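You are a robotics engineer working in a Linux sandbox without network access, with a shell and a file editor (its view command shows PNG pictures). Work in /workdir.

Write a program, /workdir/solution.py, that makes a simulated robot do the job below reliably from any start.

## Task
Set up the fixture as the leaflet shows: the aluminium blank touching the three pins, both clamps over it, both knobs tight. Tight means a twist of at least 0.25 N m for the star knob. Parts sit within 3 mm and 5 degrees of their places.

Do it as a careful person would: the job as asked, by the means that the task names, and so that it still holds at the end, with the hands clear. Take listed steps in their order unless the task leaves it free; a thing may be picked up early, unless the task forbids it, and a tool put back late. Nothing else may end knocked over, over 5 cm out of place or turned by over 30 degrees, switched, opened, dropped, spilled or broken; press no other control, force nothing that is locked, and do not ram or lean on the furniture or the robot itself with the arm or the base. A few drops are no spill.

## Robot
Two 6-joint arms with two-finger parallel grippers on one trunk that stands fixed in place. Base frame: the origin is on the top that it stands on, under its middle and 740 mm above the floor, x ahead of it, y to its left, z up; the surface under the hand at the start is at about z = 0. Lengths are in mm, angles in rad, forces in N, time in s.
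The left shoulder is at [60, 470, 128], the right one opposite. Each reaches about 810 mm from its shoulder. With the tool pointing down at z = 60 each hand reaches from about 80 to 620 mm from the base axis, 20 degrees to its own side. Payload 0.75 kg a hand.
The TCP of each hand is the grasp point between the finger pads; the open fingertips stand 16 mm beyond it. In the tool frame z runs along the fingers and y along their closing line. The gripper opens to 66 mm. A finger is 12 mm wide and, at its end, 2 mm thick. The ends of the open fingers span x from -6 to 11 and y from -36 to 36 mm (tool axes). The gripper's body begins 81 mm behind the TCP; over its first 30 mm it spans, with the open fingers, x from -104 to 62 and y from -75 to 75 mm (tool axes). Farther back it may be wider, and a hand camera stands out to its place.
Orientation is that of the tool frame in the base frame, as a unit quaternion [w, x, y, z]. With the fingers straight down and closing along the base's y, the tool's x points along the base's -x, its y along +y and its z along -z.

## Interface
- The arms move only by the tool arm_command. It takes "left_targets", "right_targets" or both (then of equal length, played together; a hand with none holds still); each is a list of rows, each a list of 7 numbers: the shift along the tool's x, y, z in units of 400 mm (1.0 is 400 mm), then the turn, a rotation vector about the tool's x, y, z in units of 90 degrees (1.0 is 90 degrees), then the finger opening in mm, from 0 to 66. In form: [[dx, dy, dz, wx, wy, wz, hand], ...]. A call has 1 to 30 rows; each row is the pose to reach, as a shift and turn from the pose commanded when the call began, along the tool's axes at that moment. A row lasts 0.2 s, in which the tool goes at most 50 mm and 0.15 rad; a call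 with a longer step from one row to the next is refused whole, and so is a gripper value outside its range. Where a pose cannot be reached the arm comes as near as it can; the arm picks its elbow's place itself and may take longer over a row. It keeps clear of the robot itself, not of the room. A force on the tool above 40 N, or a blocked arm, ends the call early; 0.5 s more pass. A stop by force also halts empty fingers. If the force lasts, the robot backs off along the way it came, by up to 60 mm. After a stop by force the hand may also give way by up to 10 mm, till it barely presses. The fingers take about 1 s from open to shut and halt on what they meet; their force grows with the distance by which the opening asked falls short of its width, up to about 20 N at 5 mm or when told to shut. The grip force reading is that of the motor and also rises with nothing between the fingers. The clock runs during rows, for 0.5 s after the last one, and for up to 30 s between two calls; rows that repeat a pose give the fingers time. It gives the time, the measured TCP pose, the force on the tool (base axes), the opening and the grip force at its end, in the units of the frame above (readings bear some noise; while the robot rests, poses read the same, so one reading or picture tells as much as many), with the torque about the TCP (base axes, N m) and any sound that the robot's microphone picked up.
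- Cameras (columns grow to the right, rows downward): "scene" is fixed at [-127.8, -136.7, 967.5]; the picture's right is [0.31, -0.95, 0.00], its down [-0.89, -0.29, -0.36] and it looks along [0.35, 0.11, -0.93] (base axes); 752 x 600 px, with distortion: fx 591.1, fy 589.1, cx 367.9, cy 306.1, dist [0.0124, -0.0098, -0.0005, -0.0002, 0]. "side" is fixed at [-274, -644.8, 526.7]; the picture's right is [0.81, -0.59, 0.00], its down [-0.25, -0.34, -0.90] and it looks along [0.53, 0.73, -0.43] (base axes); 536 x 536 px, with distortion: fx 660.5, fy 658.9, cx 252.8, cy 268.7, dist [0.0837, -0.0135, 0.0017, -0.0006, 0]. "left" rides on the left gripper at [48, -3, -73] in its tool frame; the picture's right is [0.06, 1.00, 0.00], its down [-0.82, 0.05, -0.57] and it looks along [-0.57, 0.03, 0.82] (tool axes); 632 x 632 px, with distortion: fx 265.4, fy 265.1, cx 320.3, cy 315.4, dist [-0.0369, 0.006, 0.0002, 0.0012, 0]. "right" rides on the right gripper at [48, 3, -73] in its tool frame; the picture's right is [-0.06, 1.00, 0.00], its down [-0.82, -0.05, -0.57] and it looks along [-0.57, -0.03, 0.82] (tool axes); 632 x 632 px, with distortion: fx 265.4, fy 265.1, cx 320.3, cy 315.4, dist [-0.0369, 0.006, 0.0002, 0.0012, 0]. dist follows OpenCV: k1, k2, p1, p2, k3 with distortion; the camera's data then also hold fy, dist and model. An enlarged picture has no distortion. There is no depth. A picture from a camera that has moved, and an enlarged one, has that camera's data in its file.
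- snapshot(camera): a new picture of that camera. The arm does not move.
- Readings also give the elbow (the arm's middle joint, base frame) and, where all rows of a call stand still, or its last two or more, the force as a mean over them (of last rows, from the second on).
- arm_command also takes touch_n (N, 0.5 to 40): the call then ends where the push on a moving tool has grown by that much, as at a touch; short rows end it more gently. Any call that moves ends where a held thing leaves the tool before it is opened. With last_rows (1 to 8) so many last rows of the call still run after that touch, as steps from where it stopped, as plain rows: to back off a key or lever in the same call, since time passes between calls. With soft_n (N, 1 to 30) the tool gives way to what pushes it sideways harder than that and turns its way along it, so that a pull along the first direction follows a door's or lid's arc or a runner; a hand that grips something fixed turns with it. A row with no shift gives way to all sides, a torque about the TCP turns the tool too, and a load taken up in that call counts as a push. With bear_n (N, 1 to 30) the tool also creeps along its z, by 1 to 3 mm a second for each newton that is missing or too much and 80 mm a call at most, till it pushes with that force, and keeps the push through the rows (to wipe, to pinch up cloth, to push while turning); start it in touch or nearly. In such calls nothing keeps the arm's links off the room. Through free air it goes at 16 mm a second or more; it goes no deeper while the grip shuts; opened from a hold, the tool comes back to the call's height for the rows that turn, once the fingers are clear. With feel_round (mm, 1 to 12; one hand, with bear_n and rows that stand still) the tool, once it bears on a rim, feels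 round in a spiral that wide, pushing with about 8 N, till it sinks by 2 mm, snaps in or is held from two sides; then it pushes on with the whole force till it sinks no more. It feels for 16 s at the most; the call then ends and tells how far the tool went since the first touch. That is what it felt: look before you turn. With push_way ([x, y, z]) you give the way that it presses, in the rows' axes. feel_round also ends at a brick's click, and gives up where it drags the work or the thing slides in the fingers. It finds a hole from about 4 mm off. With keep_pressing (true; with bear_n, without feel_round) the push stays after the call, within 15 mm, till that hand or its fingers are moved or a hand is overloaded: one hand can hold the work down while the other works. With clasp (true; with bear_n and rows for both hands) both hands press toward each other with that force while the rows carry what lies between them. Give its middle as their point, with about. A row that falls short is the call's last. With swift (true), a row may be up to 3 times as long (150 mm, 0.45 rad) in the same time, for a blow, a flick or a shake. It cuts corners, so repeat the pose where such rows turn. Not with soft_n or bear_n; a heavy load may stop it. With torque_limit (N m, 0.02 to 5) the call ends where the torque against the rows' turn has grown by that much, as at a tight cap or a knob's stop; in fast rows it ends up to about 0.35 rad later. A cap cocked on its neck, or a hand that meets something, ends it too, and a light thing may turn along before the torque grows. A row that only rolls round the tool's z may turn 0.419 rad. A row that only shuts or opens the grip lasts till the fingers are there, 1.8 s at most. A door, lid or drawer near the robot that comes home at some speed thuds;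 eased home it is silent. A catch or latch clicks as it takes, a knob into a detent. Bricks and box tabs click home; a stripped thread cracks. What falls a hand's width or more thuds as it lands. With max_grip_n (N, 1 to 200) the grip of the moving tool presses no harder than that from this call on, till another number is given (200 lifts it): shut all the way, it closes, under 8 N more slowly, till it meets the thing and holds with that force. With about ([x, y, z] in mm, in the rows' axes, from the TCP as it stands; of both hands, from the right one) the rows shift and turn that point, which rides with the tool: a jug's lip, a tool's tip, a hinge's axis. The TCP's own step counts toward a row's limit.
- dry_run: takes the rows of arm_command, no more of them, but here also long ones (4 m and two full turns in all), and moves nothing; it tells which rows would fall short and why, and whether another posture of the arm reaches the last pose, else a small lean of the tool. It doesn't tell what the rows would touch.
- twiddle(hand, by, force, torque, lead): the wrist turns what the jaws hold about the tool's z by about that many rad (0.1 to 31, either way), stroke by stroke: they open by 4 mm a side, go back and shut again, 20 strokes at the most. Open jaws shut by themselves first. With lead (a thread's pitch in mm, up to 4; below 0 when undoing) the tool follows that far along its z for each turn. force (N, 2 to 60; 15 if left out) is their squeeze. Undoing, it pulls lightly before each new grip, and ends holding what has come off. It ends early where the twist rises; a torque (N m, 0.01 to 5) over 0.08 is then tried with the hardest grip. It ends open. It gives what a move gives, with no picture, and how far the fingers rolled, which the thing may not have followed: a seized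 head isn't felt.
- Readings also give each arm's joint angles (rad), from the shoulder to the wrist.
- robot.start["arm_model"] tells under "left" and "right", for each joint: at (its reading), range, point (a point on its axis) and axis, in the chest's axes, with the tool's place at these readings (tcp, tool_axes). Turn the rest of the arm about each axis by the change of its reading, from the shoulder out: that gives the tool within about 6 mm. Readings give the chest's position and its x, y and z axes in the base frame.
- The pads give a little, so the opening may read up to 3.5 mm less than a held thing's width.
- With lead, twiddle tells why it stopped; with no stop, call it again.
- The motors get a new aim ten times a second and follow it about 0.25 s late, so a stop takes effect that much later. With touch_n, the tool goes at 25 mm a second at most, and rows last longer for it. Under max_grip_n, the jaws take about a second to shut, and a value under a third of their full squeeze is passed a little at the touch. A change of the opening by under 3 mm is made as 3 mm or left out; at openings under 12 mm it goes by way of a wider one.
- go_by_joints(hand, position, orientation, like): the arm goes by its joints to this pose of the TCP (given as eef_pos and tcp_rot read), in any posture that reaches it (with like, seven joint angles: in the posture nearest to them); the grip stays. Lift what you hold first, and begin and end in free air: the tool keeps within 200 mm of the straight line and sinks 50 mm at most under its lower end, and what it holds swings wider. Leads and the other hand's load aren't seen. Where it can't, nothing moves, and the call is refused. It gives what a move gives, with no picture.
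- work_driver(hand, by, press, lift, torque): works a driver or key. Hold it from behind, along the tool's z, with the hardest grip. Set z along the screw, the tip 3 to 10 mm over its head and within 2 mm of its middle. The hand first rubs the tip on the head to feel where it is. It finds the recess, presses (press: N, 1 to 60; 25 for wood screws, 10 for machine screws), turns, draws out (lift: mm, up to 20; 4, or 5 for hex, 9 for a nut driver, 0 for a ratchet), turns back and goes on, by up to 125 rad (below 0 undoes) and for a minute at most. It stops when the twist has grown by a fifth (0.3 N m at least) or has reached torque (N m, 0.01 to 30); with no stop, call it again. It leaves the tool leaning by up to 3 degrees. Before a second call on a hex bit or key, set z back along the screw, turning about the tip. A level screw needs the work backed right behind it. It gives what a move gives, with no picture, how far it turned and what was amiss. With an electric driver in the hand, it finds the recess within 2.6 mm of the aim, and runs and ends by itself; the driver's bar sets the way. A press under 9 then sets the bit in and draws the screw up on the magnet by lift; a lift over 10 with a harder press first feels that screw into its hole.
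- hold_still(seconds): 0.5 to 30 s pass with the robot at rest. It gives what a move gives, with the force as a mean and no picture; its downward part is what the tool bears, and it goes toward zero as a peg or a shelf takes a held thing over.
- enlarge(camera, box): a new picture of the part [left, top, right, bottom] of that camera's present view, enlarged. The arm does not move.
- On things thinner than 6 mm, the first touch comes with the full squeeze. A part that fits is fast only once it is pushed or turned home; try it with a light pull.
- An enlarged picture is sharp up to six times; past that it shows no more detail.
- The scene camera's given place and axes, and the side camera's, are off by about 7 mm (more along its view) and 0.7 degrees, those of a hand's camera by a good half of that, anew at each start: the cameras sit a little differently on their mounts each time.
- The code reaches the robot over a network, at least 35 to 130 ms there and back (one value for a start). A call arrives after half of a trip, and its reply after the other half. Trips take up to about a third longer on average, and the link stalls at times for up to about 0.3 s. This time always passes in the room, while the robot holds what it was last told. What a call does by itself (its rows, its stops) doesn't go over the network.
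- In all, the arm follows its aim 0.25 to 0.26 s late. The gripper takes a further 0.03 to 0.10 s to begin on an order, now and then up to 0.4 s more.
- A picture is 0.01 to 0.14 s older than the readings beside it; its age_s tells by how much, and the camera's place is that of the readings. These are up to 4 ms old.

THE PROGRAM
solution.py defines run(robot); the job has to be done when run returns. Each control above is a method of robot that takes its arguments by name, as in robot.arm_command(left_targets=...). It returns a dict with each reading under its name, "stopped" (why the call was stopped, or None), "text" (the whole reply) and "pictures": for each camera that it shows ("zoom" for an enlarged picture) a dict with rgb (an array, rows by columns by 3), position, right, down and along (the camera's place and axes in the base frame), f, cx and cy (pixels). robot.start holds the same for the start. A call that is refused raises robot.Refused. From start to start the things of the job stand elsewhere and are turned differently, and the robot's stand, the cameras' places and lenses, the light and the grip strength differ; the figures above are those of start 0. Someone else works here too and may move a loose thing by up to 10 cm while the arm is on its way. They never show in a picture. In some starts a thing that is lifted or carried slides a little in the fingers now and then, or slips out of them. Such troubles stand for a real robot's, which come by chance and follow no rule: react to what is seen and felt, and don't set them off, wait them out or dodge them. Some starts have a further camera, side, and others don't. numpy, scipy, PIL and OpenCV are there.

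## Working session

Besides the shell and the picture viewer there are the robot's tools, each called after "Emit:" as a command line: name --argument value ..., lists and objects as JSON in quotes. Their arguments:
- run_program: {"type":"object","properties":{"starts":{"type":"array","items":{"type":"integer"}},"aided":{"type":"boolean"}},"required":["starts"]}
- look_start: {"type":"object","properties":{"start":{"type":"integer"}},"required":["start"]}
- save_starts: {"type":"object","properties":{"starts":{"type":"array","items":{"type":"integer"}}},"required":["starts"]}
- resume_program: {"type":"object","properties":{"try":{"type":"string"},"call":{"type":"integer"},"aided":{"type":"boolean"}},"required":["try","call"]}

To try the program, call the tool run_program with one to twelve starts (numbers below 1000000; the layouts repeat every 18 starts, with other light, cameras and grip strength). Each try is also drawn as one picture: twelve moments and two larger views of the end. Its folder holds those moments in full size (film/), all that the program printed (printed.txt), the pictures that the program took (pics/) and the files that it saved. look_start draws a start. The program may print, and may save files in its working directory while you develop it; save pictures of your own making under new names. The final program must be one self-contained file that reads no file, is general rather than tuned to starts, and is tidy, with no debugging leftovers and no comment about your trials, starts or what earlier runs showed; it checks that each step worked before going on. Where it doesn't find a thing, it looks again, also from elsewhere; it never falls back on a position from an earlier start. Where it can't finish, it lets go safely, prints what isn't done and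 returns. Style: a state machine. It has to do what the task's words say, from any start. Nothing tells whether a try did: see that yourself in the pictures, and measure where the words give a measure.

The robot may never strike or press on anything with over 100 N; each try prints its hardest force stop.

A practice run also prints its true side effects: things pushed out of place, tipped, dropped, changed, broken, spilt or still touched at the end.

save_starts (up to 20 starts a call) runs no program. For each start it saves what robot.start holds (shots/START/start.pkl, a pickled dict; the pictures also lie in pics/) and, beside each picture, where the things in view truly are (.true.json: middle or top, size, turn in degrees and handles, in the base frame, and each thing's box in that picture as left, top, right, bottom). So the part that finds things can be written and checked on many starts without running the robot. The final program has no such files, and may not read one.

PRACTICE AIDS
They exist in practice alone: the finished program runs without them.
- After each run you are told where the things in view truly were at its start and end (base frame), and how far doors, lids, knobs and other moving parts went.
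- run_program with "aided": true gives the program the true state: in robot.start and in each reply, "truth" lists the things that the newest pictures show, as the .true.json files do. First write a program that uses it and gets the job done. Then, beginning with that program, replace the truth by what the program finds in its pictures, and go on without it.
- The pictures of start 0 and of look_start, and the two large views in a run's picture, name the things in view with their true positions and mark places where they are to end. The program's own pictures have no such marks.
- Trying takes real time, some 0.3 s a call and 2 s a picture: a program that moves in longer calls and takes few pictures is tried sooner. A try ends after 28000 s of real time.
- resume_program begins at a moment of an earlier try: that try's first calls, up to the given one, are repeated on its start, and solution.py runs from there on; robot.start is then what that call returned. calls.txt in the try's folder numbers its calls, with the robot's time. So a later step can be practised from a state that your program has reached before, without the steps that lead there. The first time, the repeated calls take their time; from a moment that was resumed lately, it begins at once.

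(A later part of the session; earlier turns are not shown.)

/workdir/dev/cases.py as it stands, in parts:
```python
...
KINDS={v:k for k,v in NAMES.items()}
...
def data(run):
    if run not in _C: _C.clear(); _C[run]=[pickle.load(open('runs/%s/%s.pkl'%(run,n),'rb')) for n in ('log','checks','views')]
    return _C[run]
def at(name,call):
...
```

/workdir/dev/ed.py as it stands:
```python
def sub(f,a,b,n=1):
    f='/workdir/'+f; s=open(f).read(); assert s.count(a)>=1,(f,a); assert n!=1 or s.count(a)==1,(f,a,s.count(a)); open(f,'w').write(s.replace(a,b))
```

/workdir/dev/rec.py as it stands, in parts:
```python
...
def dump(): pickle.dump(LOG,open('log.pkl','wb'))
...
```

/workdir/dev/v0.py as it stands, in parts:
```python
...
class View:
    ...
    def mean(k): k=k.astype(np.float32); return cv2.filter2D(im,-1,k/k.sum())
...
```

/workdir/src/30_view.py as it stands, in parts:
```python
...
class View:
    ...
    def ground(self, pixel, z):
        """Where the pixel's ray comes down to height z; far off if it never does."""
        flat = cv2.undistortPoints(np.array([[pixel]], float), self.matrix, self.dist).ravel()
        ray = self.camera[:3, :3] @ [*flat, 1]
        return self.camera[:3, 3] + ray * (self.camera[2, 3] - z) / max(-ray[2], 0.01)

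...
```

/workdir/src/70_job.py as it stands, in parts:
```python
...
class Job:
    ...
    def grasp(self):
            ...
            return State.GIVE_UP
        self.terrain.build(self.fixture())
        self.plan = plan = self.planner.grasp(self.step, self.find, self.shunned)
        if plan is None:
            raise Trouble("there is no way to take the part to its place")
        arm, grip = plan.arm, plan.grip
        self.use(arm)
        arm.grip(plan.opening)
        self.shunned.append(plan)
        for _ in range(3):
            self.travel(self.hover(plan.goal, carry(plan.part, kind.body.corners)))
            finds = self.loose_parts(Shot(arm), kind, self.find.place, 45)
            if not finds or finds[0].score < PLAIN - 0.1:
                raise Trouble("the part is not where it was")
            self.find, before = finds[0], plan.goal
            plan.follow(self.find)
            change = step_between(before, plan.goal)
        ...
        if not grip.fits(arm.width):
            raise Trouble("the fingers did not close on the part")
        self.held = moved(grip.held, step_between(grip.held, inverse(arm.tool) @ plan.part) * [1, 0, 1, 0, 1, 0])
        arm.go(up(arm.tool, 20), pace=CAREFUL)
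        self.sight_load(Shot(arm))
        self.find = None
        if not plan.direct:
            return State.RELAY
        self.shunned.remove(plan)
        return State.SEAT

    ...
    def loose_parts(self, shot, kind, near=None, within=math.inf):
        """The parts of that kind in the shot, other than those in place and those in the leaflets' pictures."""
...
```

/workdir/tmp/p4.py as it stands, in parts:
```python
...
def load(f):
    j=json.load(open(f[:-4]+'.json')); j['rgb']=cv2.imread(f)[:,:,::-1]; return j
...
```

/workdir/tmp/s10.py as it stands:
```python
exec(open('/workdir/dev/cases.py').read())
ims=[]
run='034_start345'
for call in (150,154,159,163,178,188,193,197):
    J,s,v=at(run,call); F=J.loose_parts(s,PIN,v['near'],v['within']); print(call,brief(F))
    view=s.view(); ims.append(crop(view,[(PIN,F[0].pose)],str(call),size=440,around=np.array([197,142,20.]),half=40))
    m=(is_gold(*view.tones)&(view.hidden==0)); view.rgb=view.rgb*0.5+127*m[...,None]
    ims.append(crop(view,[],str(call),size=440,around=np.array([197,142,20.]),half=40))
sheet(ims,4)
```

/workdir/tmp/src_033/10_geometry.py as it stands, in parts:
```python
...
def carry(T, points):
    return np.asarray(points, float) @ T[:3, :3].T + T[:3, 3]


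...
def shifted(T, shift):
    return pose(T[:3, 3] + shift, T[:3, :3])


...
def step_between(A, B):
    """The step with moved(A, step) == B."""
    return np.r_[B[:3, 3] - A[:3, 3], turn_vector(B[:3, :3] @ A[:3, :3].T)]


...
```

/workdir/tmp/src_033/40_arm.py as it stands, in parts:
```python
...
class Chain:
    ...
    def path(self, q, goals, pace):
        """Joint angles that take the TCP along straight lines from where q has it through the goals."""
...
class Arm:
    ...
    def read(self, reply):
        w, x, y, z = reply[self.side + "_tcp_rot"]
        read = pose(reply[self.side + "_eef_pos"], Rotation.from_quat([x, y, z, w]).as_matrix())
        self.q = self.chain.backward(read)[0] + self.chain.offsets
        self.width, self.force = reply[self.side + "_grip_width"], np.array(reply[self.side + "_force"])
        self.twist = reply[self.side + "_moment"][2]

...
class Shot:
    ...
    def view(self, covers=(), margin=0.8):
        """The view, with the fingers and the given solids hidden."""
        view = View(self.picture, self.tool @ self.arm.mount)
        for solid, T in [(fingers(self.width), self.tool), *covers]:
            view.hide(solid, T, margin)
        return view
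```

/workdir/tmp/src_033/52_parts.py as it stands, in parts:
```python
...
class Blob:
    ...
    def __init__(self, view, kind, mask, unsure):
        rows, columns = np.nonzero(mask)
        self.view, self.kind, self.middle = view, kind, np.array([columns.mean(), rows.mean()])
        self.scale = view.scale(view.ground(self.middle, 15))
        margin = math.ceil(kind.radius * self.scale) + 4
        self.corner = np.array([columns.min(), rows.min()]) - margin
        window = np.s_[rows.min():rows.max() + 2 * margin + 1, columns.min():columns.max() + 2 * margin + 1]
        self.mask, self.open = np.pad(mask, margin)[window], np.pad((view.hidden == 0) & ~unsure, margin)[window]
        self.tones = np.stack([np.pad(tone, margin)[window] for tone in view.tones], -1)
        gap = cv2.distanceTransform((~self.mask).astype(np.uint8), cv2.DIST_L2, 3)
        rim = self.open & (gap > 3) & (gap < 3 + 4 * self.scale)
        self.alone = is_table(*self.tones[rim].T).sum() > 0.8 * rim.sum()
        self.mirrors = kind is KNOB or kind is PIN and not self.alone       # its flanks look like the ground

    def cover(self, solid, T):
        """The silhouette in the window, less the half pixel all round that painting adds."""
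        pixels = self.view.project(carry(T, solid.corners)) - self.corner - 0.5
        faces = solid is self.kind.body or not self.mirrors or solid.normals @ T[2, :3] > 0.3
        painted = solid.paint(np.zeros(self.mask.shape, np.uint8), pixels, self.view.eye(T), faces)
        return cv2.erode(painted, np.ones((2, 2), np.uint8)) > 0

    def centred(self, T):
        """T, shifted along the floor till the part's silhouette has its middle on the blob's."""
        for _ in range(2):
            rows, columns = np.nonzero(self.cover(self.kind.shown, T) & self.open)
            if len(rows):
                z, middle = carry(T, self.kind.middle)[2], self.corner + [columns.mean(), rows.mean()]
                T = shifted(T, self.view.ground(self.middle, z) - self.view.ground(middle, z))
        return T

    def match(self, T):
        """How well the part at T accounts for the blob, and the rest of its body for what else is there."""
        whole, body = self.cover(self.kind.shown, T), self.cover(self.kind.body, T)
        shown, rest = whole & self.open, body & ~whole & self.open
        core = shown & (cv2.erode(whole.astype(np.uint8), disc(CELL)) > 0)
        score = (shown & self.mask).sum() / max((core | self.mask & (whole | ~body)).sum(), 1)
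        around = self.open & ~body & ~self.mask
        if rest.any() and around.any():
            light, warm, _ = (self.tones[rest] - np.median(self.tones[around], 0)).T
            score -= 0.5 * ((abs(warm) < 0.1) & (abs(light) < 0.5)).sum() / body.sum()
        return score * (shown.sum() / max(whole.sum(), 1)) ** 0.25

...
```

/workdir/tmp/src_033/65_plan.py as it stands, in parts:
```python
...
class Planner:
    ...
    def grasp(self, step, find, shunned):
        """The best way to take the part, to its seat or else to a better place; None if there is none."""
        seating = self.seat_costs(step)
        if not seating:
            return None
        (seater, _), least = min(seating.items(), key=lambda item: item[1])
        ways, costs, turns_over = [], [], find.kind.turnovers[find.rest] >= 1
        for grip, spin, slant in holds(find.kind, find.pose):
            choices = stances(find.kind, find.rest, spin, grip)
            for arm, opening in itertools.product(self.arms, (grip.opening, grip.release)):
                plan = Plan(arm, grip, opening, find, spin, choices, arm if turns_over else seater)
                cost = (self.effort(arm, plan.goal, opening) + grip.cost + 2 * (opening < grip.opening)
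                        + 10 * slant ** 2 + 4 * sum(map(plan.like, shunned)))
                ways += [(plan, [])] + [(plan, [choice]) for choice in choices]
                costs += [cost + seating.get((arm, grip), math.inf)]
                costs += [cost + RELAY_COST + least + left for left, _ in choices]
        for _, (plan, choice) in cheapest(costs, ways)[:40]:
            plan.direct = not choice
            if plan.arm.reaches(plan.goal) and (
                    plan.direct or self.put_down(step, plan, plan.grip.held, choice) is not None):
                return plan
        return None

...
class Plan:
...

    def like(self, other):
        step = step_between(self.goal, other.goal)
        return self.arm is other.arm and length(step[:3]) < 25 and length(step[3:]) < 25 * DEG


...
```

View /workdir/tmp/g.png

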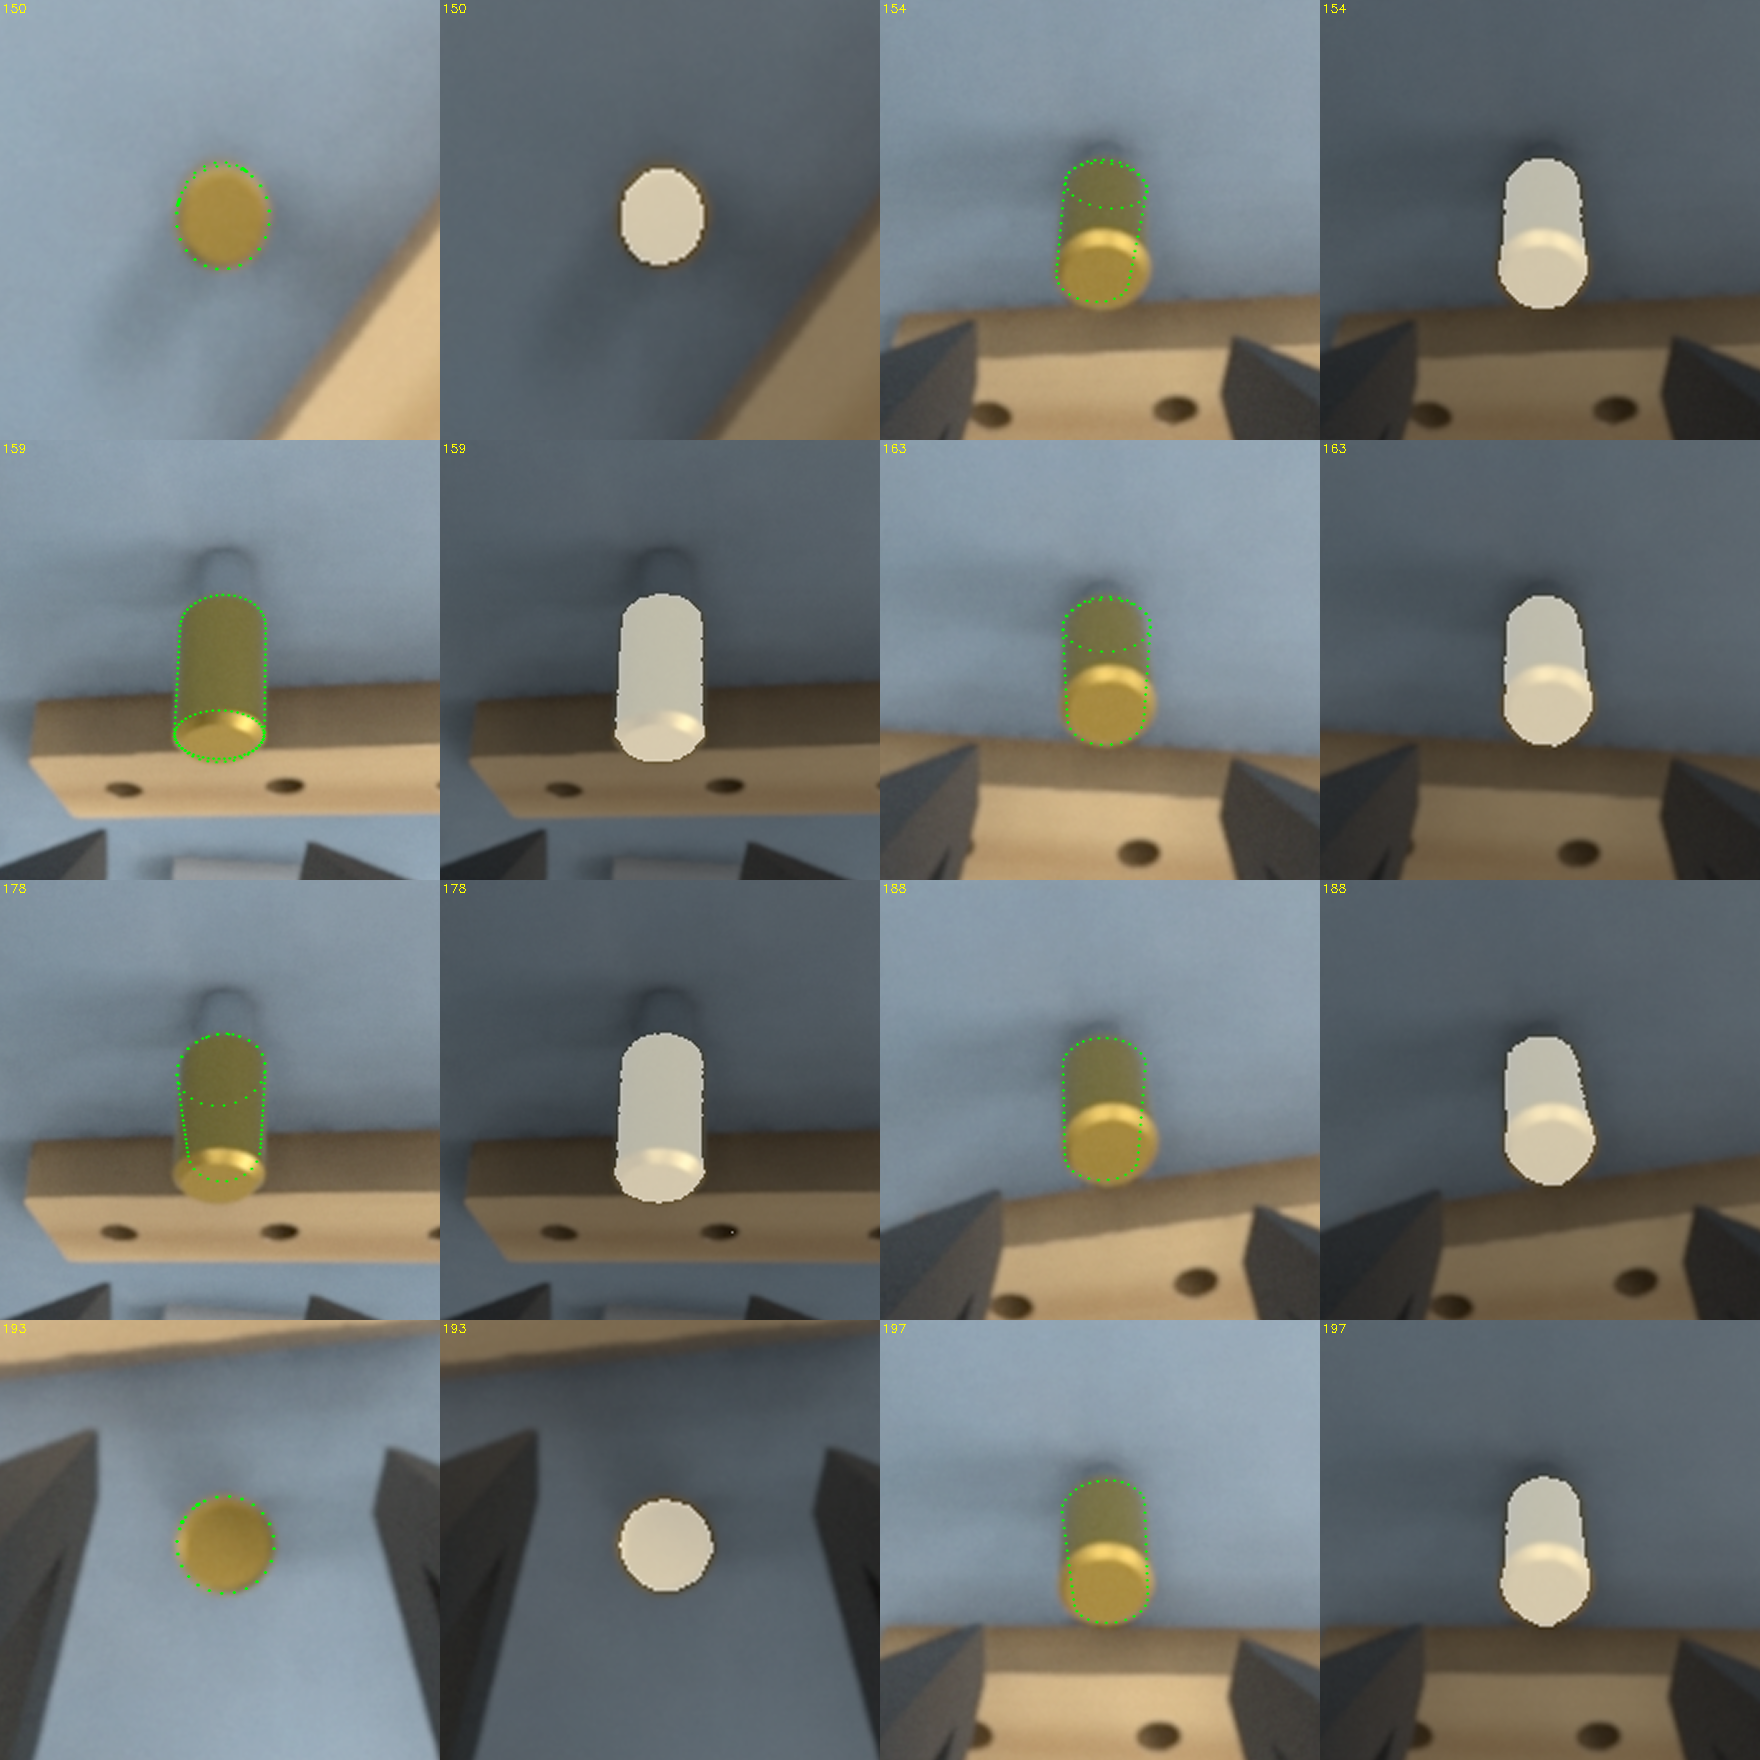

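```bash
cd /workdir && rm -rf tmp/src_034 && cp -r src tmp/src_034 && python3 - <<'EOF'
exec(open('/workdir/dev/ed.py').read())
sub('src/52_parts.py','''# its flanks look like the ground

    def cover(self, solid, T):
''','''# its flanks may look like the ground

    def cover(self, solid, T, flanks=True):
''')
sub('src/52_parts.py','''        faces = solid is self.kind.body or not self.mirrors or solid.normals @ T[2, :3] > 0.3
''','''        faces = flanks or solid.normals @ T[2, :3] > 0.3
''')
sub('src/52_parts.py','''        for _ in range(2):
            rows, columns = np.nonzero(self.cover(self.kind.shown, T) & self.open)
            if len(rows):
                z, middle = carry(T, self.kind.middle)[2], self.corner + [columns.mean(), rows.mean()]
                T = shifted(T, self.view.ground(self.middle, z) - self.view.ground(middle, z))
        return T
''','''        def nearer(T, flanks):
            rows, columns = np.nonzero(self.cover(self.kind.shown, T, flanks) & self.open)
            if not len(rows):
                return T
            z, middle = carry(T, self.kind.middle)[2], self.corner + [columns.mean(), rows.mean()]
            return shifted(T, self.view.ground(self.middle, z) - self.view.ground(middle, z))

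        whole = nearer(nearer(T, True), True)
        return max(whole, nearer(whole, False), key=self.match) if self.mirrors else whole
''')
sub('src/52_parts.py','whole, body = self.cover(self.kind.shown, T), self.cover(self.kind.body, T)','whole, body = self.cover(self.kind.shown, T, not self.mirrors), self.cover(self.kind.body, T)')
sub('src/65_plan.py','''    def like(self, other):
        step = step_between(self.goal, other.goal)
        return self.arm is other.arm and''','''    def like(self, arm, goal):
        step = step_between(self.goal, goal)
        return self.arm is arm and''')
sub('src/65_plan.py','4 * sum(map(plan.like, shunned)))','4 * sum(plan.like(*tried) for tried in shunned))')
sub('src/70_job.py','self.shunned.append(plan)','self.shunned.append((arm, plan.goal))')
sub('src/70_job.py','self.shunned.remove(plan)','self.shunned.pop()')
EOF
cat > dev/finds.py <<'EOF'
# reruns the close-up searches of traced runs: SRC=... python3 dev/finds.py TAG KINDS GLOB...
exec(open('/workdir/dev/cases.py').read())
res={}
for run in sorted(r for g in sys.argv[3:] for r in glob.glob('runs/'+g)):
    run=run.split('/')[1]
    if not os.path.exists('runs/%s/log.pkl'%run): continue
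    L,C,V=data(run)
    for v in V:
        if v['near'] is None or v['kind'] not in sys.argv[2]: continue
        J,s,_=at(run,v['call']); t=time.process_time()
        F=J.loose_parts(s,KINDS[v['kind']],v['near'],v['within'])
        res[run,v['call']]=(v['kind'],[(f.rest,f.place,f.score,f.floor,f.pose) for f in F[:3]],time.process_time()-t,v['near'])
pickle.dump(res,open('/workdir/tmp/finds_%s.pkl'%sys.argv[1],'wb'))
EOF
python3 tmp/s10.py
(SRC=tmp/src_034 timeout 3000 python3 dev/finds.py old pin,knob '02[3-9]_start*' '03[0-4]_start*' > tmp/a.txt 2>&1 &
timeout 3000 python3 dev/finds.py new pin,knob '02[3-9]_start*' '03[0-4]_start*' > tmp/b.txt 2>&1; wait); cat tmp/a.txt tmp/b.txt
```

```text
150 [('upright', 196, 143, 23, 0.95, 0.0)]
154 [('upright', 197, 143, 25, 0.92, 0.0)]
159 [('upright', 198, 142, 25, 0.86, 0.0)]
163 [('upright', 197, 143, 24, 0.94, 0.0)]
178 [('upright', 198, 142, 25, 0.86, 0.0)]
188 [('upright', 197, 143, 24, 0.83, 0.0)]
193 [('upright', 197, 142, 24, 0.94, 0.0)]
197 [('upright', 197, 143, 24, 0.89, 0.0)]
Traceback (most recent call last):
  File "/workdir/dev/finds.py", line 11, in <module>
    F=J.loose_parts(s,KINDS[v['kind']],v['near'],v['within'])
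  File "lib", line 2008, in g
  File "lib", line 1851, in loose_parts
  File "lib", line 992, in find_parts
  File "lib", line 959, in identify
  File "lib", line 935, in refine
KeyError: 'leaning'
Traceback (most recent call last):
  File "/workdir/dev/finds.py", line 11, in <module>
    F=J.loose_parts(s,KINDS[v['kind']],v['near'],v['within'])
  File "lib", line 2011, in g
  File "lib", line 1854, in loose_parts
  File "lib", line 995, in find_parts
  File "lib", line 962, in identify
  File "lib", line 938, in refine
KeyError: 'leaning'
```

```bash
cd /workdir && sed -i 's/^        F=J.loose_parts(s,KINDS/        if J.find is not None and J.find.rest not in J.find.kind.rests: continue\n        F=J.loose_parts(s,KINDS/' dev/finds.py
(SRC=tmp/src_034 timeout 3000 python3 dev/finds.py old pin,knob '02[3-9]_start*' '03[0-4]_start*' > tmp/a.txt 2>&1 &
timeout 3000 python3 dev/finds.py new pin,knob '02[3-9]_start*' '03[0-4]_start*' > tmp/b.txt 2>&1; wait); cat tmp/a.txt tmp/b.txt
cat > tmp/cmpf.py <<'EOF'
import pickle,numpy as np,sys
A,B=[pickle.load(open('tmp/finds_%s.pkl'%t,'rb')) for t in sys.argv[1:3]]
def br(F): return '%s %s %.2f'%(F[0][0],np.round(F[0][1]).astype(int).tolist(),F[0][2]) if F else None
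n=0
for k in A:
    a,b=A[k][1],B[k][1]
    sa,sb=[F[0][2] if F else 0 for F in (a,b)]
    if max(sa,sb)<0.52: continue
    if not a or not b or a[0][0]!=b[0][0] or np.linalg.norm(a[0][1]-b[0][1])>3 or abs(sa-sb)>0.08: n+=1; print(k[0].replace('start',''),k[1],A[k][0],br(a),'->',br(b))
print(len(A),n,'time',sum(v[2] for v in A.values()),sum(v[2] for v in B.values()))
EOF
python3 tmp/cmpf.py old new
```

```text
Still running in the background as job /tmp/bash_jobs.1000/aa9063da466b (pid 28189).
```

```bash
cat /tmp/bash_jobs.1000/aa9063da466b/stdout /tmp/bash_jobs.1000/aa9063da466b/stderr
```

```text
024_24 499 knob on two lobes [313, 213, 17] 0.80 -> upright [313, 213, 16] 0.79
024_24 647 knob side [391, 320, 17] 0.84 -> side [392, 321, 16] 0.75
024_31 133 pin side [430, 260, 9] 0.79 -> side [431, 263, 8] 0.83
026_76 388 knob upright [402, -165, 15] 0.92 -> upright [310, -294, 15] 0.92
028_201 148 pin side [206, 141, 8] 0.65 -> upright [196, 143, 24] 0.96
028_201 157 pin side [205, 140, 8] 0.69 -> upright [196, 143, 24] 0.95
030_209 431 knob on one lobe [290, 1, 53] 0.57 -> on one lobe [293, -4, 49] 0.56
030_209 473 knob on one lobe [359, 2, 31] 0.53 -> on two lobes [359, 1, 32] 0.54
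030_209 666 knob on two lobes [359, 1, 33] 0.71 -> on one lobe [359, 1, 32] 0.70
030_211 647 knob side [344, -123, 33] 0.56 -> side [334, -119, 52] 0.61
030_211 651 knob on two lobes [357, -92, 36] 0.52 -> on one lobe [358, -94, 40] 0.53
030_211 694 knob on one lobe [345, 44, 22] 0.62 -> on two lobes [345, 43, 23] 0.61
030_211 823 knob on two lobes [342, 26, 35] 0.60 -> on two lobes [344, 24, 38] 0.64
034_345 109 pin upright [299, 107, 23] 0.74 -> upright [301, 107, 25] 0.87
034_345 154 pin side [207, 141, 8] 0.65 -> upright [197, 143, 25] 0.92
034_345 163 pin side [203, 144, 14] 0.65 -> upright [197, 143, 24] 0.94
034_345 173 pin side [207, 141, 8] 0.65 -> upright [197, 143, 24] 0.93
034_345 178 pin side [205, 142, 16] 0.49 -> upright [198, 142, 25] 0.86
034_345 188 pin side [207, 141, 8] 0.66 -> upright [197, 143, 24] 0.83
034_345 197 pin side [206, 143, 9] 0.64 -> upright [197, 143, 24] 0.89
034_345 206 pin side [207, 143, 8] 0.66 -> upright [197, 142, 24] 0.84
034_345 215 pin side [206, 143, 8] 0.66 -> upright [196, 143, 25] 0.90
034_345 225 pin side [206, 144, 9] 0.63 -> upright [196, 143, 24] 0.86
034_345 235 pin side [207, 143, 8] 0.65 -> upright [196, 143, 24] 0.87
1343 24 time 550.0525129900026 802.5950897709994
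```

```bash
cd /workdir && cat dev/build.sh && dev/build.sh dev/trace.py && wc -l solution.py src/* && python3 -c "import ast;ast.parse(open('solution.py').read())" && cp -r src tmp/src_035
```

```text
#!/bin/bash
cd /workdir; (for f in src/*.py "$@"; do cat $f; echo; echo; done) > solution.py
  2067 solution.py
    13 src/00_head.py
   164 src/10_geometry.py
   193 src/20_things.py
   158 src/30_view.py
   234 src/40_arm.py
    86 src/50_plate.py
   176 src/52_parts.py
    85 src/55_rig.py
    74 src/60_terrain.py
   247 src/65_plan.py
   491 src/70_job.py
  3988 total
```

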